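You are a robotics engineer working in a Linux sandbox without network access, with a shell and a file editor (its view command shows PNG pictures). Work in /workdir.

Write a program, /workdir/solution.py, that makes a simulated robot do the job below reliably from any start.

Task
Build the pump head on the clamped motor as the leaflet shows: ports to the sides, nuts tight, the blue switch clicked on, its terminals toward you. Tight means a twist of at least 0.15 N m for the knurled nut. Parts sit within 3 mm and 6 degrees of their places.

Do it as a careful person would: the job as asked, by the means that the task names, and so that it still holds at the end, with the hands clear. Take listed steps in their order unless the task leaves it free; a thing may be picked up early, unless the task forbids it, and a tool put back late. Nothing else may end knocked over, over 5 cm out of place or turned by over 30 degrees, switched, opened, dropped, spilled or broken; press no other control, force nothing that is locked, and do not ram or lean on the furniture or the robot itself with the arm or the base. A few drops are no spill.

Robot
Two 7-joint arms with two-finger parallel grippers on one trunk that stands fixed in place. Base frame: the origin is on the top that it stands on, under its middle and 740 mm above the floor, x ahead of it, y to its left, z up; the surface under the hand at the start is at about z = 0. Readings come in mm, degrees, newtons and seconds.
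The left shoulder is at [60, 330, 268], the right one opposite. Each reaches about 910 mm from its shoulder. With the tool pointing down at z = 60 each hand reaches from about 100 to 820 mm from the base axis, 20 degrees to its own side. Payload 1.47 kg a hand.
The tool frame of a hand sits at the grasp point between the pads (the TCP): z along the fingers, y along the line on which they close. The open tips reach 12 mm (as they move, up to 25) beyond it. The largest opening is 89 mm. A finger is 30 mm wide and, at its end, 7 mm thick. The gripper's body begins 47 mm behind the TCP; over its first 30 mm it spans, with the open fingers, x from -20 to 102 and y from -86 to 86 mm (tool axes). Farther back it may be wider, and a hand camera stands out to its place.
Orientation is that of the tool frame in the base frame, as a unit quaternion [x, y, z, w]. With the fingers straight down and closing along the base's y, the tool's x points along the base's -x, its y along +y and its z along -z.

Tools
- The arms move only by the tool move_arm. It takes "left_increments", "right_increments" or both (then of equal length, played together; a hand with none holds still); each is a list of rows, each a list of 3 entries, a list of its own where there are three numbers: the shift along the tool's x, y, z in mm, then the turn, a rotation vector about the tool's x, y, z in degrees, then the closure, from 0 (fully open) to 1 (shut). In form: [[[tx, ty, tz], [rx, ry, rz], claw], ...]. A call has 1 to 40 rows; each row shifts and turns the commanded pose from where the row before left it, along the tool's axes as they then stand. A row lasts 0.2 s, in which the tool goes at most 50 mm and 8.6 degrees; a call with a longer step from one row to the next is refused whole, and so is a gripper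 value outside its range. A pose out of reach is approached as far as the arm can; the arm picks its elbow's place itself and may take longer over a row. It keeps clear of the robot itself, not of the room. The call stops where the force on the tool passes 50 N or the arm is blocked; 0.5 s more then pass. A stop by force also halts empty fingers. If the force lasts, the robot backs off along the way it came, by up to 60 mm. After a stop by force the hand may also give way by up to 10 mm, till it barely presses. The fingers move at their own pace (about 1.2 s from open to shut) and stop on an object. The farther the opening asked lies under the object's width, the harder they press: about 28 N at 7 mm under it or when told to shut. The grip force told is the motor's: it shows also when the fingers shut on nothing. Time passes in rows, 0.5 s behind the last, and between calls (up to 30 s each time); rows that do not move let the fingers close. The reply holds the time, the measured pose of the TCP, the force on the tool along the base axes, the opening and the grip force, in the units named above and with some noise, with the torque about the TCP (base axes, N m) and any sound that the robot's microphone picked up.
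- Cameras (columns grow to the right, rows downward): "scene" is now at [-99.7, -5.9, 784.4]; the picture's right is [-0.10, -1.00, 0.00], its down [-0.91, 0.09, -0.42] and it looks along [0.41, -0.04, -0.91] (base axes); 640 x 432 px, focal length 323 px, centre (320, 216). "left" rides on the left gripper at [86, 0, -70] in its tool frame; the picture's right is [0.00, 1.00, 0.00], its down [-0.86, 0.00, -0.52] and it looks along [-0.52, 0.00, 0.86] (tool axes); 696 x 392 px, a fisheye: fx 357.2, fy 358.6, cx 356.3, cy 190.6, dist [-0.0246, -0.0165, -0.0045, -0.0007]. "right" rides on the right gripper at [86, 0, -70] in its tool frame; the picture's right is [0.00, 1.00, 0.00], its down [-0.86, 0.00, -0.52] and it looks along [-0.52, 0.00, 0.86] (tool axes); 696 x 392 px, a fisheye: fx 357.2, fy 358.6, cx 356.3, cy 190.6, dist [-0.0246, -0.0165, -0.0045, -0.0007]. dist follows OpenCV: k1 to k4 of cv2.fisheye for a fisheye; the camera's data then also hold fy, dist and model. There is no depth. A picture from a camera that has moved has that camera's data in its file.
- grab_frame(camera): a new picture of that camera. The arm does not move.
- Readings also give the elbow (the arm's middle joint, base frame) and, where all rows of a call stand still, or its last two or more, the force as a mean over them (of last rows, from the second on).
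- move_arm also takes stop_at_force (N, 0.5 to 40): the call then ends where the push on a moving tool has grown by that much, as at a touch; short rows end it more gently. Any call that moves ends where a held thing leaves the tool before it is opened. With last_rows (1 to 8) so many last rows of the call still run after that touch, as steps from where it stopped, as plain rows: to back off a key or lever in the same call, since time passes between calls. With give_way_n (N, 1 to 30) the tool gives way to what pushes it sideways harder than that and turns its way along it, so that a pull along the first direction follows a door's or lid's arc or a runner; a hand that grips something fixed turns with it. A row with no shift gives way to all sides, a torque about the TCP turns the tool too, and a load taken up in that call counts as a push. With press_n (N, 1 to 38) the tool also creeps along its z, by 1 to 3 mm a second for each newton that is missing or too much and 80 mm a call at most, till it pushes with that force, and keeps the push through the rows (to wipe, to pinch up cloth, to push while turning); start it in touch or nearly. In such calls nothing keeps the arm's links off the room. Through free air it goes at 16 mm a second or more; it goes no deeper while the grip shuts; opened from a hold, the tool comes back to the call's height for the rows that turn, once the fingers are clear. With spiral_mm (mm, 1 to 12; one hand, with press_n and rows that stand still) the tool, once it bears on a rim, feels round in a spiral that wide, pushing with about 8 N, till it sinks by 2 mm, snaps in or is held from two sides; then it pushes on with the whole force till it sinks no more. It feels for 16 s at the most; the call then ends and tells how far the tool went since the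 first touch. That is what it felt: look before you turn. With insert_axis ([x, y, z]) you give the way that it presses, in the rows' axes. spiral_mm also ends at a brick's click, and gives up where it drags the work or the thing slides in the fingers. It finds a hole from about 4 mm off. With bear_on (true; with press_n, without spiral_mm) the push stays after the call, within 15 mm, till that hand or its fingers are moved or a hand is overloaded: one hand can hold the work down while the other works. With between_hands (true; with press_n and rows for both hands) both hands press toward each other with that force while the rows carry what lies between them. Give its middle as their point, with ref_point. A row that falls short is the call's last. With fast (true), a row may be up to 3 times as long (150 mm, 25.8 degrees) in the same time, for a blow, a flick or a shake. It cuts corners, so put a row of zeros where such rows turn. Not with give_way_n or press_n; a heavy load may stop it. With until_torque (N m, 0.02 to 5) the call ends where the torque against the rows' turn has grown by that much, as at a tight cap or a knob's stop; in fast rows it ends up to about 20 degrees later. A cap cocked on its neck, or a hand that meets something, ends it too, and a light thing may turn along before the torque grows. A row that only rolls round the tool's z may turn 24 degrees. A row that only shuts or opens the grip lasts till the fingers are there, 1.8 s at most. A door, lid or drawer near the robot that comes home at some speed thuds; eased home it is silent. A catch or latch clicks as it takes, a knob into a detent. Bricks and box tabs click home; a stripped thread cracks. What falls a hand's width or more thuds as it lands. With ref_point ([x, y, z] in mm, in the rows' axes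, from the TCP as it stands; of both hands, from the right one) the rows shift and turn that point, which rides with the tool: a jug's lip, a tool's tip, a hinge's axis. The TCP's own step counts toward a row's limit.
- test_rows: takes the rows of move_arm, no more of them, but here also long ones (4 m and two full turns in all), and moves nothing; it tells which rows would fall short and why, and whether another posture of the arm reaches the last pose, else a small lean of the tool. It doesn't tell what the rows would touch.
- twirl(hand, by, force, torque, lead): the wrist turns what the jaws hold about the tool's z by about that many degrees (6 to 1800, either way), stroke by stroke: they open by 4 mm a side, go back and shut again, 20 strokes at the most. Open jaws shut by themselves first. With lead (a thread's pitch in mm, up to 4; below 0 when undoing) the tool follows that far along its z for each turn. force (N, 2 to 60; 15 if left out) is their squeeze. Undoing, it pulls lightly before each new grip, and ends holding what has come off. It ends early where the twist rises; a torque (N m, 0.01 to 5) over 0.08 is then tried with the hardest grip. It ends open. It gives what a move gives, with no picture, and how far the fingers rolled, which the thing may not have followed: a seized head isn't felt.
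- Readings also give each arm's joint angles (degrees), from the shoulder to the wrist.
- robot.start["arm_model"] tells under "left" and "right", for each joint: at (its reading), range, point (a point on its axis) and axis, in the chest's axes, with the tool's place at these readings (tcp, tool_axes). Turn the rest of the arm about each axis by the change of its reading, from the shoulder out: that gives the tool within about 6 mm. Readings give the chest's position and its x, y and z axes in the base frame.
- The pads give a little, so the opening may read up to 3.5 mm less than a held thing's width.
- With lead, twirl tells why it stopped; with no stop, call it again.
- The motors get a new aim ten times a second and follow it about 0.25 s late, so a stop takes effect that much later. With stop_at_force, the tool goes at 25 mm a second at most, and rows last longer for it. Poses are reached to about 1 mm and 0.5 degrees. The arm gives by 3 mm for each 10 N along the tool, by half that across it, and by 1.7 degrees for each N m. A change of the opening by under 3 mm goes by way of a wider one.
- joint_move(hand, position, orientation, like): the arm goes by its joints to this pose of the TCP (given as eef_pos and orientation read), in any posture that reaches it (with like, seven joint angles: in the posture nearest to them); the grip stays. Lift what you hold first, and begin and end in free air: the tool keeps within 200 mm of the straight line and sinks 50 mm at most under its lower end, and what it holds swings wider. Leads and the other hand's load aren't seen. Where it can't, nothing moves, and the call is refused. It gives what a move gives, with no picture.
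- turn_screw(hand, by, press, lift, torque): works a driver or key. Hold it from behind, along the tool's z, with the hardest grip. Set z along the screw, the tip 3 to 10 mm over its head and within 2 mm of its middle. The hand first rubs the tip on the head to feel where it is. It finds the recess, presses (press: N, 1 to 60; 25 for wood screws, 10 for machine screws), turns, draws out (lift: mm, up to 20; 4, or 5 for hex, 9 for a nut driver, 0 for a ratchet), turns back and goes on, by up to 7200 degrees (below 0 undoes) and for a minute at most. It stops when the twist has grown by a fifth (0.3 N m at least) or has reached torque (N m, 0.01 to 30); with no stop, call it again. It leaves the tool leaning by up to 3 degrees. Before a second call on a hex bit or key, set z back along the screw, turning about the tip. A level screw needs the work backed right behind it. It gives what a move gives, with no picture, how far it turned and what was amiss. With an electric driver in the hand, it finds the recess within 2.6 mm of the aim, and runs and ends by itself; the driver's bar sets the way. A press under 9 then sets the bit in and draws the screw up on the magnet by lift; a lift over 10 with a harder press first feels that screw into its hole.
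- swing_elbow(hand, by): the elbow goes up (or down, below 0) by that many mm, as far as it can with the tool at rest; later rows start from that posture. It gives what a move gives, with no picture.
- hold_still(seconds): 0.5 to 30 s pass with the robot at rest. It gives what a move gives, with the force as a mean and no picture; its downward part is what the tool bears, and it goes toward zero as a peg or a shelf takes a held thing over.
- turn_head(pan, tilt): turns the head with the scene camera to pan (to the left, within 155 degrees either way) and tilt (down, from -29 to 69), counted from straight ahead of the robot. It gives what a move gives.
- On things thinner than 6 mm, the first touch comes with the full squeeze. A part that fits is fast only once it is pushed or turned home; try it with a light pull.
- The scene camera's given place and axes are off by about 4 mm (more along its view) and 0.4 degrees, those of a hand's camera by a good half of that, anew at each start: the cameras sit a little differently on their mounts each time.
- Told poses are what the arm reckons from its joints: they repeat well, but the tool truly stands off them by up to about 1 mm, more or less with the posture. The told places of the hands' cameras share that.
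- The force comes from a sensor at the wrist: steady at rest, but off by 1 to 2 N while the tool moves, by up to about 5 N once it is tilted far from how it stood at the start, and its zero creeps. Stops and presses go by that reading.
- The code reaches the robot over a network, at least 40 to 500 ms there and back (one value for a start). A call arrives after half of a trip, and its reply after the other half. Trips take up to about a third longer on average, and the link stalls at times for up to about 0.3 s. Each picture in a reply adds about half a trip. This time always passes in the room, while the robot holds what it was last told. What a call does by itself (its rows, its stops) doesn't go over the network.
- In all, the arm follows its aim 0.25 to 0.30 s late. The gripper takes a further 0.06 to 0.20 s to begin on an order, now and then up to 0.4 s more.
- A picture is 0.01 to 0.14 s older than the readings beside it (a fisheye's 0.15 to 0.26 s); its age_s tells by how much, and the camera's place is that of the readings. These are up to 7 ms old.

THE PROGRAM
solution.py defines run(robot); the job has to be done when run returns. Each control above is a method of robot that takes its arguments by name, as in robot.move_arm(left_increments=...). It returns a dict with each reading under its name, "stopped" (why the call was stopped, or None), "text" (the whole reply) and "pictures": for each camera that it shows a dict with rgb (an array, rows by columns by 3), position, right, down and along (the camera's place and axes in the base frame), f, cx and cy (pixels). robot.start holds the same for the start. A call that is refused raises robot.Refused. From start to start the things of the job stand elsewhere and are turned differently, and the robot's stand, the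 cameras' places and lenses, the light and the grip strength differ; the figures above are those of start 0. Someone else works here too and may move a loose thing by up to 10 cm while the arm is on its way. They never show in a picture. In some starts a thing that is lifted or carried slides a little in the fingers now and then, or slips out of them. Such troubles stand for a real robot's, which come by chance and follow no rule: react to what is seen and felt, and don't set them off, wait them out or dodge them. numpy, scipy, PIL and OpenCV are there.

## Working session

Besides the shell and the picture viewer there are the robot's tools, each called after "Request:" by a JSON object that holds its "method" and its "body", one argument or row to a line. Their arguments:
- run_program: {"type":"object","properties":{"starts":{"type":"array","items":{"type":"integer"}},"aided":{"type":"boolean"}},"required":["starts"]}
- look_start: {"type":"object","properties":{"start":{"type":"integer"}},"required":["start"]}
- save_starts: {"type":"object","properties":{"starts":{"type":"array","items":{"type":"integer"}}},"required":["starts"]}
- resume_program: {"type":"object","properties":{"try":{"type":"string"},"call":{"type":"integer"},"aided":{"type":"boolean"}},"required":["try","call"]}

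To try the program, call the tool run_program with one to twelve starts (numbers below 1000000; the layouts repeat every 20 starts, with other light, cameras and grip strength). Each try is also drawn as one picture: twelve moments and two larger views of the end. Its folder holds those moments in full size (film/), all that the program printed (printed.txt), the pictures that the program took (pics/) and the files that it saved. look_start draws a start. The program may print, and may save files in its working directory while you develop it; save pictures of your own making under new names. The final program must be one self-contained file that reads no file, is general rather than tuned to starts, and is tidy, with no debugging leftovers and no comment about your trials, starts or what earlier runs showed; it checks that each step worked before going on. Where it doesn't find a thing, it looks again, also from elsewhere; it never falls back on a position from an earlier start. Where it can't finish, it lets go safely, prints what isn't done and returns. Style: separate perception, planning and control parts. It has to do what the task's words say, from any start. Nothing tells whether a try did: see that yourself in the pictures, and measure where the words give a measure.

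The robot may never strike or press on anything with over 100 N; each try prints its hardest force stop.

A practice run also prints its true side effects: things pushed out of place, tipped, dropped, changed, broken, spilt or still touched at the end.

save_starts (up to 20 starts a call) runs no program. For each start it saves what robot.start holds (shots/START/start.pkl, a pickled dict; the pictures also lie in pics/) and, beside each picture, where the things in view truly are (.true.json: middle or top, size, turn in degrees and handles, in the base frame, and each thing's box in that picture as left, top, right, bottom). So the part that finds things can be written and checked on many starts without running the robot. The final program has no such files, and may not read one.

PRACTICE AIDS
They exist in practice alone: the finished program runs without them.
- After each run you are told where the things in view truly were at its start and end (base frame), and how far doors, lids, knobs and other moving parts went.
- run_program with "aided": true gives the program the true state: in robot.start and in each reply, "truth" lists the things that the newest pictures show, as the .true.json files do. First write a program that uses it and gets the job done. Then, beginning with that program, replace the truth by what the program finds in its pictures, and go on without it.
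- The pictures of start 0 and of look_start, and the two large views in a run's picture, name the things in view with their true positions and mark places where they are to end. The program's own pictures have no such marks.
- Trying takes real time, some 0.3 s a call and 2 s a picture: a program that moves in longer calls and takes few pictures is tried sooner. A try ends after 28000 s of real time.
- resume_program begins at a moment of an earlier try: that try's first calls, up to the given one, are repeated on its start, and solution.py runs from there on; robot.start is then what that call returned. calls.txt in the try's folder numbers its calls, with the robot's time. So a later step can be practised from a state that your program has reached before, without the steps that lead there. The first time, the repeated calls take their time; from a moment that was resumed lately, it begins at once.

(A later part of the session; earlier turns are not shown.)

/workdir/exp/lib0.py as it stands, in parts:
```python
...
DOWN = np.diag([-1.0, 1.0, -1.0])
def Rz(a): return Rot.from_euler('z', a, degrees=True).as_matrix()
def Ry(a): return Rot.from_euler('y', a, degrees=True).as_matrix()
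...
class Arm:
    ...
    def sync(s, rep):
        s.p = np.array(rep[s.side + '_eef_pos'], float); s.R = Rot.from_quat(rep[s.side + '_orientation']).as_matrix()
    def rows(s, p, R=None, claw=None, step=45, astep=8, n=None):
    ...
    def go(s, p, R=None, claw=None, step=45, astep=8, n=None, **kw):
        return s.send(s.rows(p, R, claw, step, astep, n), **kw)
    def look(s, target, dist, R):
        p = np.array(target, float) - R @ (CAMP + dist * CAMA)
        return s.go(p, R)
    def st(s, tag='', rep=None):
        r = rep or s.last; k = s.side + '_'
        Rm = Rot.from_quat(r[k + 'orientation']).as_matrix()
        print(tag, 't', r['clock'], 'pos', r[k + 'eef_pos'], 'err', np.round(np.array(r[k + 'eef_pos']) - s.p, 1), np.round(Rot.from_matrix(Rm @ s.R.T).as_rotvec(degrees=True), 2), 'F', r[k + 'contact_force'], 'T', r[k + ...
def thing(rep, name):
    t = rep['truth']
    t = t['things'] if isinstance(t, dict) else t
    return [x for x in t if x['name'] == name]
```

```bash
cd /workdir; grep -av -E "^(right_|chest|head)" runs/006_start3/printed.txt | cut -c1-220
```

```text
arrive 5.1 [ 0.  -0.2 -0.5] cmd [0. 0. 0.] [0.23 0.11 0.11] [-0.2, -0.5, 0.2]
hold 6.5 [-0.1 -0.1 -0.5] cmd [0. 0. 0.] [0.   0.   0.11] [-0.4, -0.3, -0.1]
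hold 8.0 [-0.1 -0.1 -0.5] cmd [0. 0. 0.] [0.   0.   0.11] [-0.5, -0.3, 0.0]
hold 9.4 [-0.1 -0.1 -0.5] cmd [0. 0. 0.] [0.   0.   0.11] [-0.7, -0.2, -0.1]
still 11.0 [-0.1 -0.1 -0.5] cmd [0. 0. 0.] [0.   0.   0.11] [-0.6, -0.3, -0.1]
corr 12.6 [0.1 0.2 0.8] cmd [0.1 0.1 0.5] [0.   0.   0.11] [-0.5, -0.4, -0.2]
corr 14.2 [ 0.1 -0.1 -0.6] cmd [ 0.  -0.1 -0.3] [0.   0.   0.11] [-0.4, -0.3, -0.5]
corr 15.7 [ 0.2 -0.1  0.7] cmd [-0.1  0.   0.3] [0.   0.   0.11] [-0.4, -0.3, -0.2]
hold 18.7 [0.2 0.  0.6] cmd [-0.1  0.   0.3] [0.   0.   0.11] [-0.3, -0.3, -0.7]
down 20.2 [ 0.2 -0.2  0.2] cmd [-0.1  0.   0.3] [0.   0.   0.11] [-0.1, -0.5, -0.2]
down 21.7 [ 0.  -0.2  0.2] cmd [-0.1  0.   0.3] [0.   0.   0.11] [-0.1, 0.0, 0.3]
down 23.1 [0.2 0.8 0.1] cmd [-0.1  0.   0.3] [0.   0.   0.11] [0.0, -0.4, 0.3]
down 24.6 [ 0.3  0.2 -0.1] cmd [-0.1  0.   0.3] [0.   0.   0.11] [-0.1, -0.6, -0.2]
down 26.1 [ 0.5  0.1 -0.1] cmd [-0.1  0.   0.3] [0.   0.   0.11] [-0.1, -0.4, -0.1]
tiny 27.4 [ 0.3 -0.1  0.1] cmd [-0.1  0.   0.3] [0.   0.   0.11] [0.3, -0.3, -0.2]
tiny 28.8 [ 0.1 -0.3  0.1] cmd [-0.1  0.   0.3] [0.   0.   0.11] [0.0, -0.3, -0.4]
tiny 30.1 [-0.1 -0.5  0.1] cmd [-0.1  0.   0.3] [0.   0.   0.11] [0.0, -0.2, -0.3]
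tiny 31.6 [0.  0.3 0.2] cmd [-0.1  0.   0.3] [0.   0.   0.11] [-0.1, 0.2, -0.3]
arrive 35.0 [ 0.1 -0.1 -0.7] cmd [0. 0. 0.] [-0.08 -0.08  0.16] [0.0, -0.3, 0.1]
hold 36.6 [ 0.2 -0.2 -0.7] cmd [0. 0. 0.] [-0.08 -0.08  0.  ] [0.0, 0.0, -0.1]
hold 38.1 [ 0.2 -0.2 -0.7] cmd [0. 0. 0.] [-0.08 -0.08  0.  ] [0.0, -0.1, -0.4]
hold 39.5 [ 0.2 -0.2 -0.7] cmd [0. 0. 0.] [-0.08 -0.08  0.  ] [0.2, -0.1, -0.2]
still 41.1 [ 0.2 -0.2 -0.7] cmd [0. 0. 0.] [-0.08 -0.08  0.  ] [-0.1, -0.2, -0.2]
corr 42.9 [-0.7  0.1  0. ] cmd [-0.2  0.2  0.7] [-0.08 -0.08  0.  ] [0.2, 0.0, 0.0]
corr 44.5 [ 0.5 -0.1  0.1] cmd [0.5 0.1 0.7] [-0.08 -0.08  0.  ] [0.2, 0.1, 0.4]
corr 46.2 [ 0.4 -0.1  0.1] cmd [0.  0.2 0.6] [-0.08 -0.08  0.  ] [0.3, -0.4, 0.0]
hold 49.1 [ 0.4 -0.1  0.1] cmd [0.  0.2 0.6] [-0.08 -0.08  0.  ] [0.0, 0.0, 0.1]
down 50.6 [ 0.4 -0.   0. ] cmd [0.  0.2 0.6] [-0.08 -0.08  0.  ] [0.1, -0.3, 0.0]
down 51.9 [ 0.4 -0.3 -0.2] cmd [0.  0.2 0.6] [-0.08 -0.08  0.  ] [-0.4, -0.6, 0.2]
down 53.4 [-0.4  0.6 -0.3] cmd [0.  0.2 0.6] [-0.08 -0.08  0.  ] [-0.5, -0.1, 0.2]
down 54.7 [-0.3  0.5 -0.4] cmd [0.  0.2 0.6] [-0.08 -0.08  0.  ] [-0.3, -0.3, -0.4]
down 56.1 [ 0.   0.6 -0.6] cmd [0.  0.2 0.6] [-0.08 -0.08  0.  ] [-0.5, 0.1, -0.1]
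tiny 57.5 [-0.2  0.3 -0.5] cmd [0.  0.2 0.6] [-0.08 -0.08  0.  ] [-0.5, 0.0, -0.2]
tiny 58.9 [-0.4  0.1 -0.5] cmd [0.  0.2 0.6] [-0.08 -0.08  0.  ] [-0.2, 0.2, -0.1]
tiny 60.4 [ 0.5  0.7 -0.4] cmd [0.  0.2 0.6] [-0.08 -0.08  0.  ] [-0.4, 0.1, -0.2]
tiny 61.8 [ 0.2  0.4 -0.4] cmd [0.  0.2 0.6] [-0.08 -0.08  0.  ] [-0.5, 0.2, -0.2]
arrive 64.4 [0.2 0.2 0.3] cmd [0. 0. 0.] [ 0.22 -0.06  0.09] [0.1, -0.1, 0.0]
hold 65.8 [0.3 0.4 0.3] cmd [0. 0. 0.] [ 0.22 -0.06 -0.02] [0.1, -0.3, 0.0]
hold 67.2 [0.3 0.4 0.3] cmd [0. 0. 0.] [ 0.22 -0.06 -0.02] [0.0, -0.3, 0.0]
hold 68.7 [0.3 0.4 0.3] cmd [0. 0. 0.] [ 0.22 -0.06 -0.02] [0.0, -0.3, 0.2]
still 70.2 [0.3 0.4 0.3] cmd [0. 0. 0.] [ 0.22 -0.06 -0.02] [0.1, 0.0, 0.2]
corr 72.0 [ 0.3 -0.6  0. ] cmd [-0.3 -0.4 -0.3] [ 0.22 -0.06 -0.02] [-0.1, -0.1, 0.1]
corr 73.6 [-0.6  0.5 -0.9] cmd [-0.6  0.2 -0.3] [ 0.22 -0.06 -0.02] [-0.1, -0.1, 0.2]
corr 75.2 [ 0.1 -0.7  0.4] cmd [ 0.  -0.3  0.6] [ 0.22 -0.06 -0.02] [-0.1, 0.0, 0.1]
hold 78.2 [ 0.1 -0.7  0.4] cmd [ 0.  -0.3  0.6] [ 0.22 -0.06 -0.02] [-0.4, 0.1, -0.1]
down 79.5 [ 0.5 -0.4  0.1] cmd [ 0.  -0.3  0.6] [ 0.25  0.05 -0.02] [-0.3, -0.3, 0.2]
down 81.0 [ 0.5 -0.7 -0.1] cmd [ 0.  -0.3  0.6] [ 0.22 -0.06 -0.02] [-0.2, 0.2, 0.4]
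down 82.4 [ 0.2 -0.6  1.3] cmd [ 0.  -0.3  0.6] [ 0.22 -0.06 -0.02] [-0.2, -0.1, 0.1]
down 83.8 [ 0.5 -0.4  0.8] cmd [ 0.  -0.3  0.6] [ 0.22 -0.06 -0.02] [-0.1, -0.5, -0.1]
down 85.2 [ 0.6 -0.7  0.3] cmd [ 0.  -0.3  0.6] [ 0.22 -0.06 -0.02] [-0.1, -0.4, 0.4]
tiny 86.6 [0.6 0.1 0.5] cmd [ 0.  -0.3  0.6] [ 0.22 -0.06 -0.02] [-0.3, -0.1, 0.5]
tiny 88.0 [ 0.4 -0.2  0.5] cmd [ 0.  -0.3  0.6] [ 0.22 -0.06 -0.02] [-0.3, -0.1, 0.3]
tiny 89.3 [ 0.2 -0.4  0.5] cmd [ 0.  -0.3  0.6] [ 0.22 -0.06 -0.02] [-0.4, -0.1, 0.4]
tiny 90.7 [ 0.  -0.6  0.5] cmd [ 0.  -0.3  0.6] [ 0.22 -0.06 -0.02] [-0.1, -0.4, 0.3]
STOPPED stopped in row 21 (left hand): the force on the tool changed by as much as was asked; the commanded pose now lies on the row's line, as far along as the tool got
88.7 88.7 [299.4, 349.8, 12.2] [-0.6, 0.3, 0.3]
    [299.4, 349.7, 12.3] [-0.4, -0.1, 0.3]
STOPPED stopped in row 19 (left hand): the force on the tool changed by as much as was asked; the commanded pose now lies on the row's line, as far along as the tool got
80 80.0 [300.0, 350.4, 15.7] [-0.4, 0.1, 1.2]
    [300.0, 350.4, 15.7] [0.1, 0.1, 1.0]
STOPPED stopped in row 15 (left hand): the force on the tool changed by as much as was asked; the commanded pose now lies on the row's line, as far along as the tool got
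70 69.9 [299.7, 349.9, 18.4] [-0.6, 0.1, 0.8]
    [299.7, 349.9, 18.4] [-0.6, 0.1, 0.9]
STOPPED stopped in row 12 (left hand): the force on the tool changed by as much as was asked; the commanded pose now lies on the row's line, as far along as the tool got
54 53.9 [300.1, 349.9, 22.1] [-0.4, -0.3, 0.9]
    [300.1, 349.8, 22.1] [-0.4, -0.1, 0.6]
STOPPED stopped in row 10 (left hand): the force on the tool changed by as much as was asked; the commanded pose now lies on the row's line, as far along as the tool got
34 33.9 [300.3, 349.7, 24.4] [0.3, -0.3, 0.7]
    [300.2, 349.7, 24.4] [0.0, -0.3, 0.9]
STOPPED stopped in row 9 (left hand): the force on the tool changed by as much as was asked; the commanded pose now lies on the row's line, as far along as the tool got
26 26.1 [300.2, 350.5, 24.9] [0.1, -0.1, 0.0]
    [300.1, 350.4, 24.9] [-0.1, -0.4, -0.2]
STOPPED stopped in row 9 (left hand): the force on the tool changed by as much as was asked; the commanded pose now lies on the row's line, as far along as the tool got
19 19.1 [299.7, 349.8, 25.3] [-0.3, -0.4, 0.3]
    [299.6, 349.8, 25.3] [-0.2, -0.2, 0.2]
STOPPED stopped in row 9 (left hand): the force on the tool changed by as much as was asked; the commanded pose now lies on the row's line, as far along as the tool got
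14 13.9 [299.5, 349.7, 25.2] [-0.6, -0.3, 0.1]
    [299.4, 349.5, 25.2] [-0.5, 0.0, 0.4]
STOPPED stopped in row 10 (left hand): the force on the tool changed by as much as was asked; the commanded pose now lies on the row's line, as far along as the tool got
0 0.0 [300.4, 350.7, 24.3] [-0.2, 0.1, 0.8]
    [300.4, 350.6, 24.3] [-0.3, 0.2, 0.6]
clock: 173.2
left_eef_pos: [300.4, 350.7, 24.3]
left_orientation: [-0.001, 1.0, 0.0, 0.0]
left_contact_force: [-0.2, 0.1, 0.8]
left_ft_torque: [0.03, -0.01, 0.01]
left_finger_gap: 0.0
left_grasp_force: 21.5
left_joint angles: [56.1, -44.6, -80.2, 168.9, -69.8, 47.6, -138.7]
left_elbow: [-8.0, 524.1, 482.9]
left joints allow a turn about the tool's z of: [40.0, -360.0]
stopped in row 10 (left hand): the force on the tool changed by as much as was asked; the commanded pose now lies on the row's line, as far along as the tool got
clock: 177.5
left_eef_pos: [300.5, 350.6, 24.3]
left_orientation: [-0.001, 1.0, 0.0, -0.001]
left_contact_force: [-3.0, 0.9, 7.9]
left_mean force: [-2.09, 0.51, 5.45]
left_ft_torque: [-0.01, 0.01, 0.01]
left_finger_gap: 0.0
left_grasp_force: 21.4
left_joint angles: [56.2, -44.5, -80.2, 168.9, -69.8, 47.5, -138.7]
left_elbow: [-8.0, 524.1, 482.9]
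left joints allow a turn about the tool's z of: [40.0, -360.0]
 t 178.7 pos [300.3, 350.3, 43.2] err [-0.2 -0.3 -1.1] [ 0.   -0.23  0.  ] F [-0.2, 0.0, -0.2] T [0.01, -0.03, 0.0] gap 0.0 g 21.4 q [51.8, -48.4, -73.4, 169.3, -65.1, 52.2, -141.1]
```

```bash
cd /workdir
cat > exp/lib1.py <<'E'
def reach(g): return 25.2 - 55 + np.sqrt(55 ** 2 - ((g - 18) / 2) ** 2)
def cl(g): return float(np.clip(1 - g / 88.7, 0, 1))
OUT = []
def extra(rep):
    std = ('clock', 'chest', 'head pan')
    return [l for l in rep['text'].split('\n') if not l.startswith(std) and not l.startswith(('left_', 'right_')) and 'joints allow' not in l]
def shot(a, tag):
    a.go(a.p, n=1)
    rep = a.r.grab_frame(camera=a.side)
    OUT.append((tag, rep['pictures'][a.side], dict({k: v for k, v in a.last.items() if k not in ('pictures', 'truth')}, truth=rep.get('truth'), side=a.side)))
    pickle.dump(OUT, open('closeups.pkl', 'wb'))
    return rep
def tr(rep, name): print('   TRUTH', [(t['centre'], t['yaw'], t['tilt'], t['foot_top_z']) for t in thing(rep, name)])
def pick(a, name, xy, yaw, width, tipz, off, opening=None, zc=260):
    R = Rz(yaw) @ DOWN; p = np.array([xy[0], xy[1], tipz + reach(width - 1)]) - R[:, 0] * off
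    a.go(np.append(a.p[:2], max(a.p[2], zc)))
    a.go(np.append(p[:2], zc), R, claw=cl(opening or width + 16))
    a.go(p + [0, 0, 45]); shot(a, name + ' pre')
    a.go(p, step=15); a.st('at ' + name)
    a.go(p, claw=1, n=1); a.go(p, n=2); a.st('gripped'); shot(a, name + ' grip')
    a.go(p + [0, 0, 40], step=20); tr(shot(a, name + ' held'), name)
    a.go(np.append(p[:2], zc)); a.st('up')
    return p[2]
def hover(a, name, xy, z, yaw, h, off):
    R = Rz(yaw) @ DOWN; p = np.array([xy[0], xy[1], z + h]) - R[:, 0] * off
    a.go(np.append(p[:2], a.p[2]), R)
    a.go(p, step=15); tr(shot(a, name + ' hover'), name); a.st('hover')
def lower(a, z, h, f=5):
    rep = a.go(np.append(a.p[:2], z + h), step=3, stop_at_force=f); a.st('lowered')
    b = rep[a.side + '_eef_pos'][2] - h; print('   bottom at', round(b, 1), extra(rep)); return b
def spiral(a, h, n=12, mm=3):
    rep = a.go(a.p, n=10, press_n=n, spiral_mm=mm); a.st('spiral'); a.sync(rep)
    b = rep[a.side + '_eef_pos'][2] - h; print('   bottom at', round(b, 1), extra(rep)); return b
def release(a, name, g):
    rep = a.go(a.p, claw=cl(g), n=1); print(extra(rep)); a.go(a.p, n=1); a.st('released')
    a.go(np.append(a.p[:2], 235), step=20); tr(shot(a, name + ' done'), name)
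E
cat > exp/e5.py <<'E'
def run(robot):
    L = Arm(robot, 'left'); Rr = Arm(robot, 'right')
    M = np.array([300.24, -49.64])
    Rr.go([330, -400, 380])
    h = pick(L, 'cam bearing', (185, 308), 151, 30, 3, 6.5)
    hover(L, 'cam bearing', M + [0, -2.3], 175, 240, h, 6.5)
    lower(L, 121, h); shot(L, 'cam bearing near')
    if lower(L, 103, h) > 110: spiral(L, h)
    release(L, 'cam bearing', 35)
    for name, xy, yaw, pyaw, tipz, seat in (('drive housing', (267, 83), 21, 30, 10, 104), ('pump diaphragm', (403, 51), -15, 30, 3, 119), ('valve plate', (366.3, 238), 15.2, 30, 3, 131)):
        h = pick(L, name, np.array(xy) + 7.75 * Rz({'drive housing': 111, 'pump diaphragm': 75, 'valve plate': -74.8}[name])[:2, 0], yaw, 69.5, tipz, 0)
        ear = {'drive housing': 120, 'pump diaphragm': 120, 'valve plate': 0}[name]
        if name == 'valve plate': pyaw = 90
        hover(L, name, M + 7.75 * Rz(ear)[:2, 0], 174, pyaw, h, 0)
        b = lower(L, seat - 2, h)
        if b > seat + 15:
            spiral(L, h); lower(L, seat - 2, h)
        shot(L, name + ' low')
        release(L, name, 78)
    L.go([330, 300, 300], DOWN)
E
cat exp/lib0.py exp/lib1.py exp/e5.py > solution.py
```

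```text
(no output)
```

Request:
{"method": "run_program", "body": {
  "starts": [3],
  "aided": true
}}

```text
start 3: the program crashed; ended at 15 s after 8 calls; force stops 0; side effects: none; picture: runs/007_start3/film.png
truly, at the start (base frame, mm): cam bearing middle [185.0, 308.0, 6.0], turned -179.0 degrees; drive housing middle [274.0, 82.0, 12.0], turned -99.0 degrees; pump diaphragm middle [408.0, 46.0, 6.0], turned -135.0 degrees; valve plate middle [368.0, 230.0, 6.0], turned -165.0 degrees; check valve middle [418.0, -141.0, 9.0], turned -48.0 degrees; check valve middle [491.0, -254.0, 9.0], turned 170.0 degrees; check valve middle [538.0, -364.0, 9.0], turned -135.0 degrees; head cover middle [228.0, -215.0, 12.0], turned -41.0 degrees; knurled nut middle [190.0, -382.0, 11.0], turned -61.0 degrees; knurled nut middle [200.0, -53.0, 11.0], turned 131.0 degrees; knurled nut middle [358.0, -208.0, 11.0], turned 15.0 degrees; pressure switch middle [389.0, -534.0, 13.0], turned 9.0 degrees; leaflet middle [595.0, 51.0, 133.0], turned -87.0 degrees
truly, at the end (base frame, mm): cam bearing middle [185.0, 308.0, 6.0], turned -179.0 degrees; drive housing middle [274.0, 82.0, 12.0], turned -99.0 degrees; pump diaphragm middle [408.0, 46.0, 6.0], turned -135.0 degrees; valve plate middle [368.0, 230.0, 6.0], turned -165.0 degrees; check valve middle [418.0, -141.0, 9.0], turned -48.0 degrees; check valve middle [491.0, -254.0, 9.0], turned 170.0 degrees; check valve middle [538.0, -364.0, 9.0], turned -135.0 degrees; head cover middle [228.0, -215.0, 12.0], turned -41.0 degrees; knurled nut middle [190.0, -382.0, 11.0], turned -61.0 degrees; knurled nut middle [200.0, -53.0, 11.0], turned 131.0 degrees; knurled nut middle [358.0,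 -208.0, 11.0], turned 15.0 degrees; pressure switch middle [389.0, -534.0, 13.0], turned 9.0 degrees
02, 0.0]
right_finger_gap: 88.7
right_grasp_force: 0.0
right_joint angles: [45.1, -50.1, -32.6, 122.7, -24.9, 101.3, -162.4]
right_elbow: [-57.8, -489.0, 489.9]
left joints allow a turn about the tool's z of: [30.0, 0.0]
chest position: [0.1, -0.1, 268.0]
chest axes: [[1.0, 0.0, 0.0], [0.0, 1.0, 0.0], [0.0, 0.0, 1.0]]
head pan, tilt: [-6.1, 60.1]
FAR clock: 14.0
left_eef_pos: [179.1, 311.5, 141.3]
left_orientation: [0.968, -0.251, -0.002, 0.0]
left_contact_force: [-0.6, -0.5, -0.3]
left_ft_torque: [0.07, -0.09, 0.01]
left_finger_gap: 46.1
left_grasp_force: 0.1
left_joint angles: [-13.1, -97.1, 21.9, 181.1, 21.7, 96.3, -42.6]
left_elbow: [-225.1, 243.9, 279.9]
left hand out of reach, approached as far as the arm can: row 1 (row 1: the arm would meet the robot's body; short by 13.0 mm and 0.0 degrees)
right_eef_pos: [330.6, -399.6, 379.5]
right_orientation: [0.0, 1.0, 0.0, 0.0]
right_contact_force: [-0.1, 0.0, 0.1]
right_ft_torque: [0.01, -0.01, 0.0]
right_finger_gap: 88.7
right_grasp_force: 0.1
right_joint angles: [45.1, -50.1, -32.6, 122.7, -24.9, 101.3, -162.4]
right_elbow: [-57.8, -489.0, 489.9]
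left joints allow a turn about the tool's z of: [30.0, 0.0]
chest position: [0.1, -0.1, 268.0]
chest axes: [[1.0, 0.0, 0.0], [0.0, 1.0, 0.0], [0.0, 0.0, 1.0]]
head pan, tilt: [-6.1, 60.1]
at cam bearing t 14.0 pos [179.1, 311.5, 141.3] err [0. 0. 0.] [0. 0. 0.] F [-0.6, -0.5, -0.3] T [0.07, -0.09, 0.01] gap 46.1 g 0.1 q [-13.1, -97.1, 21.9, 181.1, 21.7, 96.3, -42.6]
Traceback (most recent call last):
  File "solution.py", line 88, in run
    h = pick(L, 'cam bearing', (185, 308), 151, 30, 3, 6.5)
  File "solution.py", line 67, in pick
    a.go(p, claw=1, n=1); a.go(p, n=2); a.st('gripped'); shot(a, name + ' grip')
    ~~~~^^^^^^^^^^^^^^^^
  File "solution.py", line 36, in go
    return s.send(s.rows(p, R, claw, step, astep, n), **kw)
           ~~~~~~^^^^^^^^^^^^^^^^^^^^^^^^^^^^^^^^^^^^^^^^^^
  File "solution.py", line 28, in send
    rep = s.r.move_arm(**{s.side + '_increments': rows[i:i + 40]}, **kw)
Refused: row 1 steps farther than a row can; nothing moved
```

```bash
cd /workdir; grep -av -E "^(right_|left_|chest|head|STOPPED)" runs/007_start3/printed.txt | sed 's/ q \[.*//' | cut -c1-260
```

```text
FAR clock: 11.0
left hand out of reach, approached as far as the arm can: row 4 (row 4: the arm would meet the robot's body; short by 31.0 mm and 0.0 degrees)
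left joints allow a turn about the tool's z of: [30.0, 0.0]
FAR clock: 14.0
left hand out of reach, approached as far as the arm can: row 1 (row 1: the arm would meet the robot's body; short by 13.0 mm and 0.0 degrees)
left joints allow a turn about the tool's z of: [30.0, 0.0]
at cam bearing t 14.0 pos [179.1, 311.5, 141.3] err [0. 0. 0.] [0. 0. 0.] F [-0.6, -0.5, -0.3] T [0.07, -0.09, 0.01] gap 46.1 g 0.1
Traceback (most recent call last):
  File "solution.py", line 88, in run
    h = pick(L, 'cam bearing', (185, 308), 151, 30, 3, 6.5)
  File "solution.py", line 67, in pick
    a.go(p, claw=1, n=1); a.go(p, n=2); a.st('gripped'); shot(a, name + ' grip')
    ~~~~^^^^^^^^^^^^^^^^
  File "solution.py", line 36, in go
    return s.send(s.rows(p, R, claw, step, astep, n), **kw)
           ~~~~~~^^^^^^^^^^^^^^^^^^^^^^^^^^^^^^^^^^^^^^^^^^
  File "solution.py", line 28, in send
    rep = s.r.move_arm(**{s.side + '_increments': rows[i:i + 40]}, **kw)
Refused: row 1 steps farther than a row can; nothing moved
```

```bash
cd /workdir; cat > exp/e6.py <<'E'
import time
def path_rows(a, wps):
    p, R = a.p, a.R; rows = []
    for q, S in wps:
        q = np.array(q, float)
        rows.append([(R.T @ (q - p)).tolist(), Rot.from_matrix(R.T @ S).as_rotvec(degrees=True).tolist(), 0.6]); p, R = q, S
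    return rows
def test(a, xy, yaw, tilt, z=8):
    R = Rz(yaw) @ Ry(tilt) @ DOWN
    g = np.array([xy[0], xy[1], z]) - R[:, 2] * 25
    pre = g - R[:, 2] * 70
    base = np.array([60, 330 if a.side == 'left' else -330]); d = pre[:2] - base; r = np.linalg.norm(d)
    top = np.append(base + d / r * max(r, 240), 240)
    wps = [(a.p + (top - a.p) * k / 3, Rz(yaw * k / 3) @ Ry(tilt * k / 3) @ DOWN) for k in (1, 2, 3)] + [(pre, R), (g, R)]
    t = a.r.test_rows(**{a.side + '_increments': path_rows(a, wps)})['text']
    if t.startswith('every'): return ' ok '
    return t.split('row')[1].strip('s ')[0] + ('B' if 'body' in t else 'O' if 'other' in t.replace('another', '') else 'J' if 'joint' in t else '?') + ('p' if 'another posture' in t else ' ') + ' '
def run(robot):
    L = Arm(robot, 'left'); Rr = Arm(robot, 'right')
    Rr.go([340, -330, 300]); L.go([330, 450, 380])
    t0 = time.time()
    opts = [(0, 0), (-45, 0), (-90, 0), (-135, 0), (-180, 0), (-270, 0), (0, 20), (0, 35), (0, 45), (-180, -20), (-180, -35), (-180, -45)]
    print(opts)
    for b in (0, 50, 100, -45, -80):
        for r in (100, 120, 140, 160, 180, 210):
            xy = np.array([60, -330]) + r * Rz(b)[:2, 0]
            print(f'{b:4d} {r:4d}', ' '.join(test(Rr, xy, b + y, t) for y, t in opts), np.round(xy))
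    print(time.time() - t0)
    for xy in ((101, -18), (118, 13), (32, -130), (53, -87), (103, -88), (143, -5), (67, 153), (49, 213), (185, 308), (122, 215), (151, -585), (420, -571), (548, -293), (300, 170), (330, 200)):
        print(xy, ' '.join(test(Rr, xy, y, 0) for y in (90, 45, 0, -45, -90, -135, -180, -225, -270)))
E
cat exp/lib0.py exp/lib1.py exp/e6.py > solution.py
```

```text
(no output)
```

Request:
{"method": "run_program", "body": {
  "starts": [3],
  "aided": true
}}

```text
start 3: the program ran to its end; ended at 235 s after 497 calls; force stops 0; side effects: none; picture: runs/008_start3/film.png
truly, at the start (base frame, mm): cam bearing middle [185.0, 308.0, 6.0], turned -179.0 degrees; drive housing middle [274.0, 82.0, 12.0], turned -99.0 degrees; pump diaphragm middle [408.0, 46.0, 6.0], turned -135.0 degrees; valve plate middle [368.0, 230.0, 6.0], turned -165.0 degrees; check valve middle [418.0, -141.0, 9.0], turned -48.0 degrees; check valve middle [491.0, -254.0, 9.0], turned 170.0 degrees; check valve middle [538.0, -364.0, 9.0], turned -135.0 degrees; head cover middle [228.0, -215.0, 12.0], turned -41.0 degrees; knurled nut middle [190.0, -382.0, 11.0], turned -61.0 degrees; knurled nut middle [200.0, -53.0, 11.0], turned 131.0 degrees; knurled nut middle [358.0, -208.0, 11.0], turned 15.0 degrees; pressure switch middle [389.0, -534.0, 13.0], turned 9.0 degrees; leaflet middle [595.0, 51.0, 133.0], turned -87.0 degrees
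truly, at the end (base frame, mm): cam bearing middle [185.0, 308.0, 6.0], turned -179.0 degrees; drive housing middle [274.0, 82.0, 12.0], turned -99.0 degrees; pump diaphragm middle [408.0, 46.0, 6.0], turned -135.0 degrees; valve plate middle [368.0, 230.0, 6.0], turned -165.0 degrees; check valve middle [418.0, -141.0, 9.0], turned -48.0 degrees; check valve middle [491.0, -254.0, 9.0], turned 170.0 degrees; check valve middle [538.0, -364.0, 9.0], turned -135.0 degrees; head cover middle [228.0, -215.0, 12.0], turned -41.0 degrees; knurled nut middle [190.0, -382.0, 11.0], turned -61.0 degrees; knurled nut middle [200.0, -53.0, 11.0], turned 131.0 degrees; knurled nut middle [358.0, -208.0, 11.0], turned 15.0 degrees; pressure switch middle [389.0, -534.0, 13.0], turned 9.0 degrees
Bp   ok   ok   ok   ok   ok   ok  [ 176. -192.]
  50  210  ok   ok   ok   ok   ok   ok   ok   ok   ok   ok   ok   ok  [ 195. -169.]
 100  100 4B   4B   4B   4J   4B   4B   4B    ok  3B    ok  4Bp  3B   [  43. -232.]
 100  120 4B   4J   4B   4J   4J   4B   5B    ok  3B    ok  4Bp  3B   [  39. -212.]
 100  140 4B   5Jp  4B   5Jp  5Jp  4B    ok  4B   3B   4Bp  4B   3B   [  36. -192.]
 100  160 4B   5Jp  5Jp  5Jp  5Jp  5Jp   ok  4B   3B   4Bp  4B   3B   [  32. -172.]
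 100  180  ok   ok   ok  5Bp  5Bp  5Bp   ok  4B   3B   4B   4B   3B   [  29. -153.]
 100  210  ok   ok   ok   ok  5B    ok  4Bp  3B   3B   4B   3B   3B   [  24. -123.]
 -45  100 4B   4B   4B   4J   4B   4B   4B    ok   ok   ok   ok   ok  [ 131. -401.]
 -45  120 4B   4J   4B   4J   4J   4B   5B    ok   ok   ok   ok   ok  [ 145. -415.]
 -45  140 4B   5Jp  4B   5Jp  5Jp  4B    ok   ok   ok   ok   ok   ok  [ 159. -429.]
 -45  160 4B   5Jp  5Jp  5Jp  5Jp  5Jp   ok   ok   ok   ok   ok   ok  [ 173. -443.]
 -45  180 5B    ok   ok   ok   ok   ok   ok   ok   ok   ok   ok   ok  [ 187. -457.]
 -45  210  ok   ok   ok   ok   ok   ok   ok   ok   ok   ok   ok   ok  [ 208. -478.]
 -80  100 4B   4B   4B   4J   4B   4B   4B    ok   ok   ok   ok   ok  [  77. -428.]
 -80  120 4B   4J   4B   4J   4J   4B   5B    ok   ok   ok   ok   ok  [  81. -448.]
 -80  140 4B   5Jp  4B   5Jp  5Jp  4B    ok   ok   ok   ok   ok   ok  [  84. -468.]
 -80  160 4B   5Jp  5Jp  5Jp  5Jp  5Jp   ok   ok   ok   ok   ok   ok  [  88. -488.]
 -80  180  ok   ok   ok   ok   ok   ok   ok   ok   ok   ok   ok   ok  [  91. -507.]
 -80  210  ok   ok   ok   ok   ok   ok   ok   ok   ok   ok   ok   ok  [  96. -537.]
262.0422582626343
(101, -18) 5B    ok  4B    ok  5B    ok   ok   ok  5B  
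(118, 13)  ok   ok  5B    ok   ok   ok   ok   ok   ok 
(32, -130)  ok   ok   ok   ok   ok   ok  5Bp  5Bp  5Bp 
(53, -87)  ok  5B   5B   4B    ok  5B   5B    ok   ok 
(103, -88)  ok   ok   ok   ok   ok   ok   ok   ok   ok 
(143, -5)  ok   ok   ok   ok   ok   ok   ok   ok   ok 
(67, 153) 3Jp   ok   ok  4Op  4Op   ok   ok   ok   ok 
(49, 213) 3O   3O   3O   3O   3O   3O   3O   3B   3O  
(185, 308) 3O   3O   3O   3O   3O   3O   4O   4Op  3O  
(122, 215) 3Jp  3O   3O   3O   3O   3O   3O    ok   ok 
(151, -585) 2Jp  3Jp  4Jp   ok   ok   ok   ok   ok   ok 
(420, -571) 2Jp  3Jp   ok   ok   ok   ok   ok   ok   ok 
(548, -293) 3Jp   ok   ok   ok   ok   ok   ok   ok   ok 
(300, 170) 3Jp   ok   ok   ok   ok   ok   ok   ok   ok 
(330, 200) 3Jp   ok   ok   ok   ok   ok   ok   ok   ok
```

```bash
cd /workdir; head -33 runs/008_start3/printed.txt
```

```text
[(0, 0), (-45, 0), (-90, 0), (-135, 0), (-180, 0), (-270, 0), (0, 20), (0, 35), (0, 45), (-180, -20), (-180, -35), (-180, -45)]
   0  100 4B   4B   4B   4J   4B   4B   4B    ok   ok   ok   ok   ok  [ 160. -330.]
   0  120 4B   4J   4B   4J   4J   4B   5B    ok   ok   ok   ok   ok  [ 180. -330.]
   0  140 4B   5Jp  4B   5Jp  5Jp  4B    ok   ok   ok   ok   ok   ok  [ 200. -330.]
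   0  160 4B   5Jp  5J   5Jp  5Jp  5J    ok   ok   ok   ok   ok   ok  [ 220. -330.]
   0  180 5B    ok   ok   ok   ok   ok   ok   ok   ok   ok   ok   ok  [ 240. -330.]
   0  210  ok   ok   ok   ok   ok   ok   ok   ok   ok   ok   ok   ok  [ 270. -330.]
  50  100 4B   4B   4B   4J   4B   4B   4B    ok   ok   ok   ok   ok  [ 124. -253.]
  50  120 4B   4J   4B   4Jp  4J   4B   5B    ok   ok   ok   ok   ok  [ 137. -238.]
  50  140 4B   5Jp  4B   5Jp  5Jp  4B    ok   ok   ok   ok   ok   ok  [ 150. -223.]
  50  160 4B   5Jp  5Jp  5Jp  5Jp  5Jp   ok   ok   ok   ok   ok   ok  [ 163. -207.]
  50  180  ok   ok   ok   ok   ok  5Bp   ok   ok   ok   ok   ok   ok  [ 176. -192.]
  50  210  ok   ok   ok   ok   ok   ok   ok   ok   ok   ok   ok   ok  [ 195. -169.]
 100  100 4B   4B   4B   4J   4B   4B   4B    ok  3B    ok  4Bp  3B   [  43. -232.]
 100  120 4B   4J   4B   4J   4J   4B   5B    ok  3B    ok  4Bp  3B   [  39. -212.]
 100  140 4B   5Jp  4B   5Jp  5Jp  4B    ok  4B   3B   4Bp  4B   3B   [  36. -192.]
 100  160 4B   5Jp  5Jp  5Jp  5Jp  5Jp   ok  4B   3B   4Bp  4B   3B   [  32. -172.]
 100  180  ok   ok   ok  5Bp  5Bp  5Bp   ok  4B   3B   4B   4B   3B   [  29. -153.]
 100  210  ok   ok   ok   ok  5B    ok  4Bp  3B   3B   4B   3B   3B   [  24. -123.]
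 -45  100 4B   4B   4B   4J   4B   4B   4B    ok   ok   ok   ok   ok  [ 131. -401.]
 -45  120 4B   4J   4B   4J   4J   4B   5B    ok   ok   ok   ok   ok  [ 145. -415.]
 -45  140 4B   5Jp  4B   5Jp  5Jp  4B    ok   ok   ok   ok   ok   ok  [ 159. -429.]
 -45  160 4B   5Jp  5Jp  5Jp  5Jp  5Jp   ok   ok   ok   ok   ok   ok  [ 173. -443.]
 -45  180 5B    ok   ok   ok   ok   ok   ok   ok   ok   ok   ok   ok  [ 187. -457.]
 -45  210  ok   ok   ok   ok   ok   ok   ok   ok   ok   ok   ok   ok  [ 208. -478.]
 -80  100 4B   4B   4B   4J   4B   4B   4B    ok   ok   ok   ok   ok  [  77. -428.]
 -80  120 4B   4J   4B   4J   4J   4B   5B    ok   ok   ok   ok   ok  [  81. -448.]
 -80  140 4B   5Jp  4B   5Jp  5Jp  4B    ok   ok   ok   ok   ok   ok  [  84. -468.]
 -80  160 4B   5Jp  5Jp  5Jp  5Jp  5Jp   ok   ok   ok   ok   ok   ok  [  88. -488.]
 -80  180  ok   ok   ok   ok   ok   ok   ok   ok   ok   ok   ok   ok  [  91. -507.]
 -80  210  ok   ok   ok   ok   ok   ok   ok   ok   ok   ok   ok   ok  [  96. -537.]
262.0422582626343
(101, -18) 5B    ok  4B    ok  5B    ok   ok   ok  5B  
```

```bash
cd /workdir
python3 - <<'E'
s=open('/workdir/exp/e5.py').read()
s=s.replace("""    h = pick(L, 'cam bearing', (185, 308), 151, 30, 3, 6.5)
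    hover(L, 'cam bearing', M + [0, -2.3], 175, 240, h, 6.5)""","""    R = Rz(170) @ Ry(-20) @ DOWN
    g = np.array([185, 308, 5.]) - R[:, 2] * reach(29) + R[:, 0] * -6
    L.go([300, 290, 250], Rz(90) @ DOWN); L.go([300, 290, 200], R, claw=cl(46))
    L.go(g - R[:, 2] * 60); shot(L, 'cam tilt'); L.go(g, step=15); L.st(); L.go(L.p, claw=1, n=1); shot(L, 'cam tilt grip')
    L.go(g + [10, 0, 30]); L.go(g + [115, 42, 30]); L.go(g + [115, 42, -3], step=3, stop_at_force=4); L.st(); L.go(L.p, claw=cl(46), n=1); L.go(L.p + [0, 0, 80])
    tr(shot(L, 'cam moved'), 'cam bearing')
    L.go(L.p + [0, 0, 100], Rz(100) @ DOWN)
    h = pick(L, 'cam bearing', (300, 350), 31, 30, 3, 6.5)
    hover(L, 'cam bearing', M + [0, -2.3], 175, 120, h, 6.5)""")
s+="""    m = np.array([300, -50, 104.])
    for yaw in (0, -60, -120, -180):
        R = Rz(yaw) @ Ry(31) @ DOWN
        if yaw == 0: Rr.look(m + [0, 0, 60], 220, R)
        Rr.look(m, 165, R); shot(Rr, 'motor')
        R = Rz(yaw) @ DOWN
        Rr.go(m + [0, 0, 100], R); shot(Rr, 'motor')
    Rr.go([300, -100, 280], Rz(-90) @ DOWN)
"""
open('/workdir/exp/e5.py','w').write(s)
E
cat exp/lib0.py exp/lib1.py exp/e5.py > solution.py
```

```text
(no output)
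```

Request:
{"method": "run_program", "body": {
  "starts": [3],
  "aided": true
}}

```text
start 3: the program ran to its end; ended at 248 s after 150 calls; force stops 0; side effects: none; picture: runs/009_start3/film.png
truly, at the start (base frame, mm): cam bearing middle [185.0, 308.0, 6.0], turned -179.0 degrees; drive housing middle [274.0, 82.0, 12.0], turned -99.0 degrees; pump diaphragm middle [408.0, 46.0, 6.0], turned -135.0 degrees; valve plate middle [368.0, 230.0, 6.0], turned -165.0 degrees; check valve middle [418.0, -141.0, 9.0], turned -48.0 degrees; check valve middle [491.0, -254.0, 9.0], turned 170.0 degrees; check valve middle [538.0, -364.0, 9.0], turned -135.0 degrees; head cover middle [228.0, -215.0, 12.0], turned -41.0 degrees; knurled nut middle [190.0, -382.0, 11.0], turned -61.0 degrees; knurled nut middle [200.0, -53.0, 11.0], turned 131.0 degrees; knurled nut middle [358.0, -208.0, 11.0], turned 15.0 degrees; pressure switch middle [389.0, -534.0, 13.0], turned 9.0 degrees; leaflet middle [595.0, 51.0, 133.0], turned -87.0 degrees
truly, at the end (base frame, mm): drive housing middle [308.0, -50.0, 116.0], turned -90.0 degrees; pump diaphragm middle [308.0, -50.0, 125.0], turned -90.0 degrees; valve plate middle [347.0, 56.0, 6.0], turned 150.0 degrees; check valve middle [418.0, -141.0, 9.0], turned -48.0 degrees; check valve middle [491.0, -254.0, 9.0], turned 170.0 degrees; check valve middle [538.0, -364.0, 9.0], turned -135.0 degrees; head cover middle [228.0, -215.0, 12.0], turned -41.0 degrees; knurled nut middle [190.0, -382.0, 11.0], turned -61.0 degrees; knurled nut middle [200.0, -53.0, 11.0], turned 131.0 degrees; knurled nut middle [358.0, -208.0, 11.0], turned 15.0 degrees; pressure switch middle [389.0, -534.0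, 13.0], turned 9.0 degrees; leaflet middle [595.0, 51.0, 133.0], turned -87.0 degrees
4, -1.1, 20.3, 123.6, 0.5, 57.6, -33.3]
STOPPED stopped in row 15 (left hand): the force on the tool changed by as much as was asked; the commanded pose now lies on the row's line, as far along as the tool got
lowered t 189.8 pos [308.4, -49.0, 155.3] err [0. 0. 0.] [0. 0. 0.] F [-0.4, 0.3, 1.2] T [0.02, -0.01, 0.0] gap 0.0 g 21.8 q [36.4, 2.3, 20.5, 127.1, -0.9, 50.9, -32.2]
   bottom at 133.2 ["stopped in row 15 (left hand): the force on the tool changed by as much as was asked; the commanded pose now lies on the row's line, as far along as the tool got"]
FAR clock: 197.8
left_eef_pos: [283.5, -48.9, 149.0]
left_orientation: [-0.703, 0.711, 0.002, 0.007]
left_contact_force: [-46.9, 8.5, 3.4]
left_mean force: [-39.36, 7.48, 3.93]
left_ft_torque: [-0.22, -0.93, 0.41]
left_finger_gap: 70.5
left_grasp_force: 0.1
left_joint angles: [37.6, 0.6, 22.2, 130.1, -1.2, 49.8, -30.0]
left_elbow: [89.0, 283.0, 561.0]
right_eef_pos: [330.6, -399.6, 379.6]
right_orientation: [0.0, 1.0, 0.0, 0.0]
right_contact_force: [-0.1, 0.1, 0.1]
right_mean force: [-0.07, 0.04, 0.15]
right_ft_torque: [-0.02, -0.01, 0.0]
right_finger_gap: 88.7
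right_grasp_force: 0.0
right_joint angles: [45.1, -50.1, -32.6, 122.7, -24.9, 101.3, -162.4]
right_elbow: [-57.9, -489.0, 489.9]
left joints allow a turn about the tool's z of: [140.0, -200.0]
chest position: [0.0, -0.1, 268.0]
chest axes: [[1.0, 0.0, 0.0002], [0.0, 1.0, 0.0], [-0.0002, 0.0, 1.0]]
head pan, tilt: [-6.1, 60.1]
[]
released t 199.2 pos [283.5, -48.9, 149.0] err [0. 0. 0.] [0. 0. 0.] F [-47.2, 8.5, 3.7] T [-0.22, -0.99, 0.4] gap 70.5 g 0.0 q [37.6, 0.6, 22.2, 130.1, -1.3, 49.8, -30.0]
FAR clock: 201.2
left_eef_pos: [308.9, -48.3, 241.4]
left_orientation: [0.71, -0.705, -0.001, 0.0]
left_contact_force: [-0.1, -0.4, -0.1]
left_ft_torque: [0.07, -0.01, 0.01]
left_finger_gap: 78.3
left_grasp_force: 0.0
left_joint angles: [35.8, -3.8, 20.3, 118.7, 1.5, 65.0, -34.1]
left_elbow: [72.9, 298.1, 564.0]
right_eef_pos: [330.6, -399.6, 379.5]
right_orientation: [0.0, 1.0, 0.0, 0.0]
right_contact_force: [0.0, 0.0, 0.2]
right_ft_torque: [-0.01, 0.0, 0.0]
right_finger_gap: 88.7
right_grasp_force: 0.1
right_joint angles: [45.1, -50.1, -32.6, 122.7, -24.9, 101.3, -162.4]
right_elbow: [-59.0, -489.2, 490.0]
left joints allow a turn about the tool's z of: [140.0, -210.0]
chest position: [0.1, -0.1, 268.0]
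chest axes: [[1.0, 0.0, 0.0], [0.0, 1.0, 0.0], [0.0, 0.0, 1.0]]
head pan, tilt: [-6.1, 60.1]
   TRUTH [([347.0, 56.0, 6.0], 150.0, 180, [0.0, 12.0])]
```

```bash
cd /workdir; grep -av -E "^(right_|left_|chest|head|STOPPED)" runs/009_start3/printed.txt | sed 's/ q \[.*//; s/the force on the tool changed.*//' | cut -c1-260
```

```text
 t 14.9 pos [187.7, 307.0, 30.6] err [-0.1 -0.5  0.1] [-0.14 -0.1   0.  ] F [0.3, -0.5, 0.5] T [0.07, 0.03, -0.02] gap 46.1 g 0.1
 t 25.0 pos [302.9, 349.5, 30.5] err [0. 0. 0.] [0. 0. 0.] F [-0.3, -0.3, 0.5] T [0.04, -0.02, -0.01] gap 29.3 g 28.2
   TRUTH [([300.0, 350.0, 6.0], -178.0, 0, [0.0, 12.0])]
at cam bearing t 42.4 pos [305.3, 353.3, 27.8] err [-0.3 -0.  -0.1] [-0.03  0.11 -0.15] F [-0.2, 0.3, 0.2] T [-0.04, -0.01, 0.0] gap 46.4 g 0.0
gripped t 45.6 pos [305.3, 353.1, 28.0] err [-0.3 -0.2  0.1] [-0.11 -0.03 -0.15] F [-0.2, 0.0, 0.5] T [0.0, -0.01, 0.0] gap 29.9 g 27.6
   TRUTH [([300.0, 350.0, 46.0], -178.0, 0, [40.0, 52.0])]
up t 52.7 pos [305.1, 352.4, 259.4] err [-0.5 -0.9 -0.6] [ 0.19  0.17 -0.15] F [-0.1, -0.1, -0.8] T [0.02, -0.01, 0.01] gap 29.9 g 28.1
   TRUTH [([300.0, -52.0, 181.0], -84.0, 0, [175.0, 187.0])]
hover t 60.6 pos [297.5, -47.2, 202.8] err [ 0.5 -0.9 -0.1] [ 0.27  0.24 -0.1 ] F [-0.1, 0.2, -0.6] T [-0.02, -0.01, 0.0] gap 29.6 g 28.1
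lowered t 65.9 pos [296.8, -46.9, 149.0] err [-0.2 -0.6  0.1] [ 0.27  0.24 -0.  ] F [-0.1, -0.1, -0.6] T [0.02, -0.01, 0.0] gap 29.6 g 27.9
   bottom at 121.1 []
lowered t 70.1 pos [297.2, -47.1, 134.4] err [0. 0. 0.] [0. 0. 0.] F [-0.4, 0.4, 0.4] T [0.0, -0.03, 0.01] gap 29.6 g 27.8
   bottom at 106.5 ["stopped in row 6 (left hand): 
[]
released t 72.6 pos [297.2, -47.1, 134.3] err [ 0.   0.  -0.1] [ 0.  -0.   0.1] F [-0.5, 0.2, 0.1] T [-0.01, -0.08, 0.01] gap 34.8 g 0.0
   TRUTH [([300.0, -52.0, 112.0], -84.0, 0, [106.0, 118.0])]
at drive housing t 87.2 pos [264.5, 89.8, 28.4] err [ 0.3 -0.4 -0.7] [-0.32 -0.18  0.2 ] F [-0.2, -0.5, 0.2] T [0.09, -0.02, 0.01] gap 86.1 g 0.0
gripped t 90.8 pos [264.3, 90.0, 28.6] err [ 0.1 -0.2 -0.5] [-0.41 -0.31  0.09] F [0.1, -0.4, 0.2] T [0.05, 0.01, 0.01] gap 69.6 g 27.3
   TRUTH [([275.0, 81.0, 52.0], -99.0, 0, [40.0, 64.0])]
up t 98.1 pos [263.4, 91.1, 258.5] err [-0.8  0.9 -1.5] [-0.23 -0.04  0.09] F [-0.4, -0.5, -1.1] T [0.09, -0.06, 0.0] gap 69.6 g 27.0
   TRUTH [([308.0, -50.0, 187.0], -90.0, 0, [175.0, 199.0])]
hover t 103.1 pos [296.3, -42.6, 203.6] err [-0.1  0.3  0.5] [-0.28  0.16 -0.2 ] F [-0.2, -0.3, -1.0] T [0.05, -0.02, -0.01] gap 69.6 g 27.2
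lowered t 109.6 pos [296.8, -42.9, 132.7] err [0.4 0.  1.6] [-0.5  0.1 -0.2] F [-0.4, 0.2, 2.2] T [-0.03, -0.07, 0.0] gap 69.6 g 27.0
   bottom at 103.6 []
[]
released t 114.6 pos [296.6, -42.3, 131.1] err [0.2 0.6 0. ] [-0.36  0.02  0.13] F [0.0, 0.1, 0.4] T [-0.02, 0.01, 0.01] gap 77.7 g 0.0
   TRUTH [([308.0, -50.0, 116.0], -90.0, 0, [104.0, 128.0])]
at pump diaphragm t 127.6 pos [405.2, 57.9, 21.4] err [ 0.2 -0.6 -0.7] [-0.11  0.01  0.3 ] F [-0.5, 0.2, -0.3] T [-0.02, -0.07, 0.01] gap 85.5 g 0.1
gripped t 131.3 pos [405.2, 58.3, 22.3] err [ 0.2 -0.2  0.2] [-0.11  0.01  0.3 ] F [-0.7, 0.0, 0.3] T [0.01, -0.1, 0.0] gap 69.3 g 27.7
   TRUTH [([408.0, 45.0, 46.0], -134.0, 0, [39.0, 52.0])]
up t 138.7 pos [404.6, 59.3, 259.6] err [-0.4  0.8 -0.4] [-0.11  0.01  0.3 ] F [-0.2, -0.4, 0.0] T [0.07, -0.02, 0.0] gap 69.3 g 26.8
   TRUTH [([308.0, -50.0, 180.0], -90.0, 1, [173.0, 187.0])]
hover t 144.1 pos [295.9, -42.7, 196.0] err [-0.5  0.2 -0.1] [-0.27 -0.31 -0.09] F [-0.3, -0.2, 0.2] T [0.03, -0.04, 0.0] gap 69.3 g 27.2
lowered t 149.5 pos [296.8, -43.0, 146.2] err [0. 0. 0.] [0. 0. 0.] F [-0.6, 0.1, 0.8] T [0.09, -0.03, 0.0] gap 69.3 g 27.3
   bottom at 124.1 ["stopped in row 19 (left hand): 
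[]
released t 154.1 pos [296.8, -43.0, 146.2] err [0. 0. 0.] [0. 0. 0.] F [-0.1, -0.2, 0.0] T [0.03, -0.01, 0.0] gap 78.0 g 0.0
   TRUTH [([308.0, -50.0, 125.0], -90.0, 0, [119.0, 131.0])]
at valve plate t 167.2 pos [366.5, 230.9, 21.7] err [-1.8  0.4 -0.4] [-0.24  0.08  0.31] F [0.0, -0.1, 0.1] T [0.02, -0.01, 0.01] gap 86.1 g 0.0
gripped t 171.0 pos [366.8, 230.9, 22.2] err [-1.5  0.4  0.1] [-0.23 -0.03  0.2 ] F [-0.2, -0.4, 0.4] T [0.06, -0.06, 0.0] gap 69.6 g 27.3
   TRUTH [([368.0, 231.0, 46.0], -165.0, 0, [40.0, 52.0])]
up t 178.4 pos [365.9, 231.2, 259.0] err [-2.4  0.7 -1. ] [-0.24  0.08  0.2 ] F [0.0, 0.1, -0.3] T [-0.01, 0.0, 0.0] gap 69.6 g 27.3
   TRUTH [([347.0, 56.0, 6.0], 150.0, 180, [0.0, 12.0])]
hover t 184.9 pos [308.2, -49.3, 196.0] err [ 0.2  0.3 -0.1] [ 0.08 -0.08 -0.  ] F [-0.3, 0.0, -0.3] T [0.01, -0.05, 0.0] gap 0.0 g 21.6
lowered t 189.8 pos [308.4, -49.0, 155.3] err [0. 0. 0.] [0. 0. 0.] F [-0.4, 0.3, 1.2] T [0.02, -0.01, 0.0] gap 0.0 g 21.8
   bottom at 133.2 ["stopped in row 15 (left hand): 
FAR clock: 197.8
left joints allow a turn about the tool's z of: [140.0, -200.0]
[]
released t 199.2 pos [283.5, -48.9, 149.0] err [0. 0. 0.] [0. 0. 0.] F [-47.2, 8.5, 3.7] T [-0.22, -0.99, 0.4] gap 70.5 g 0.0
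FAR clock: 201.2
left joints allow a turn about the tool's z of: [140.0, -210.0]
   TRUTH [([347.0, 56.0, 6.0], 150.0, 180, [0.0, 12.0])]
```

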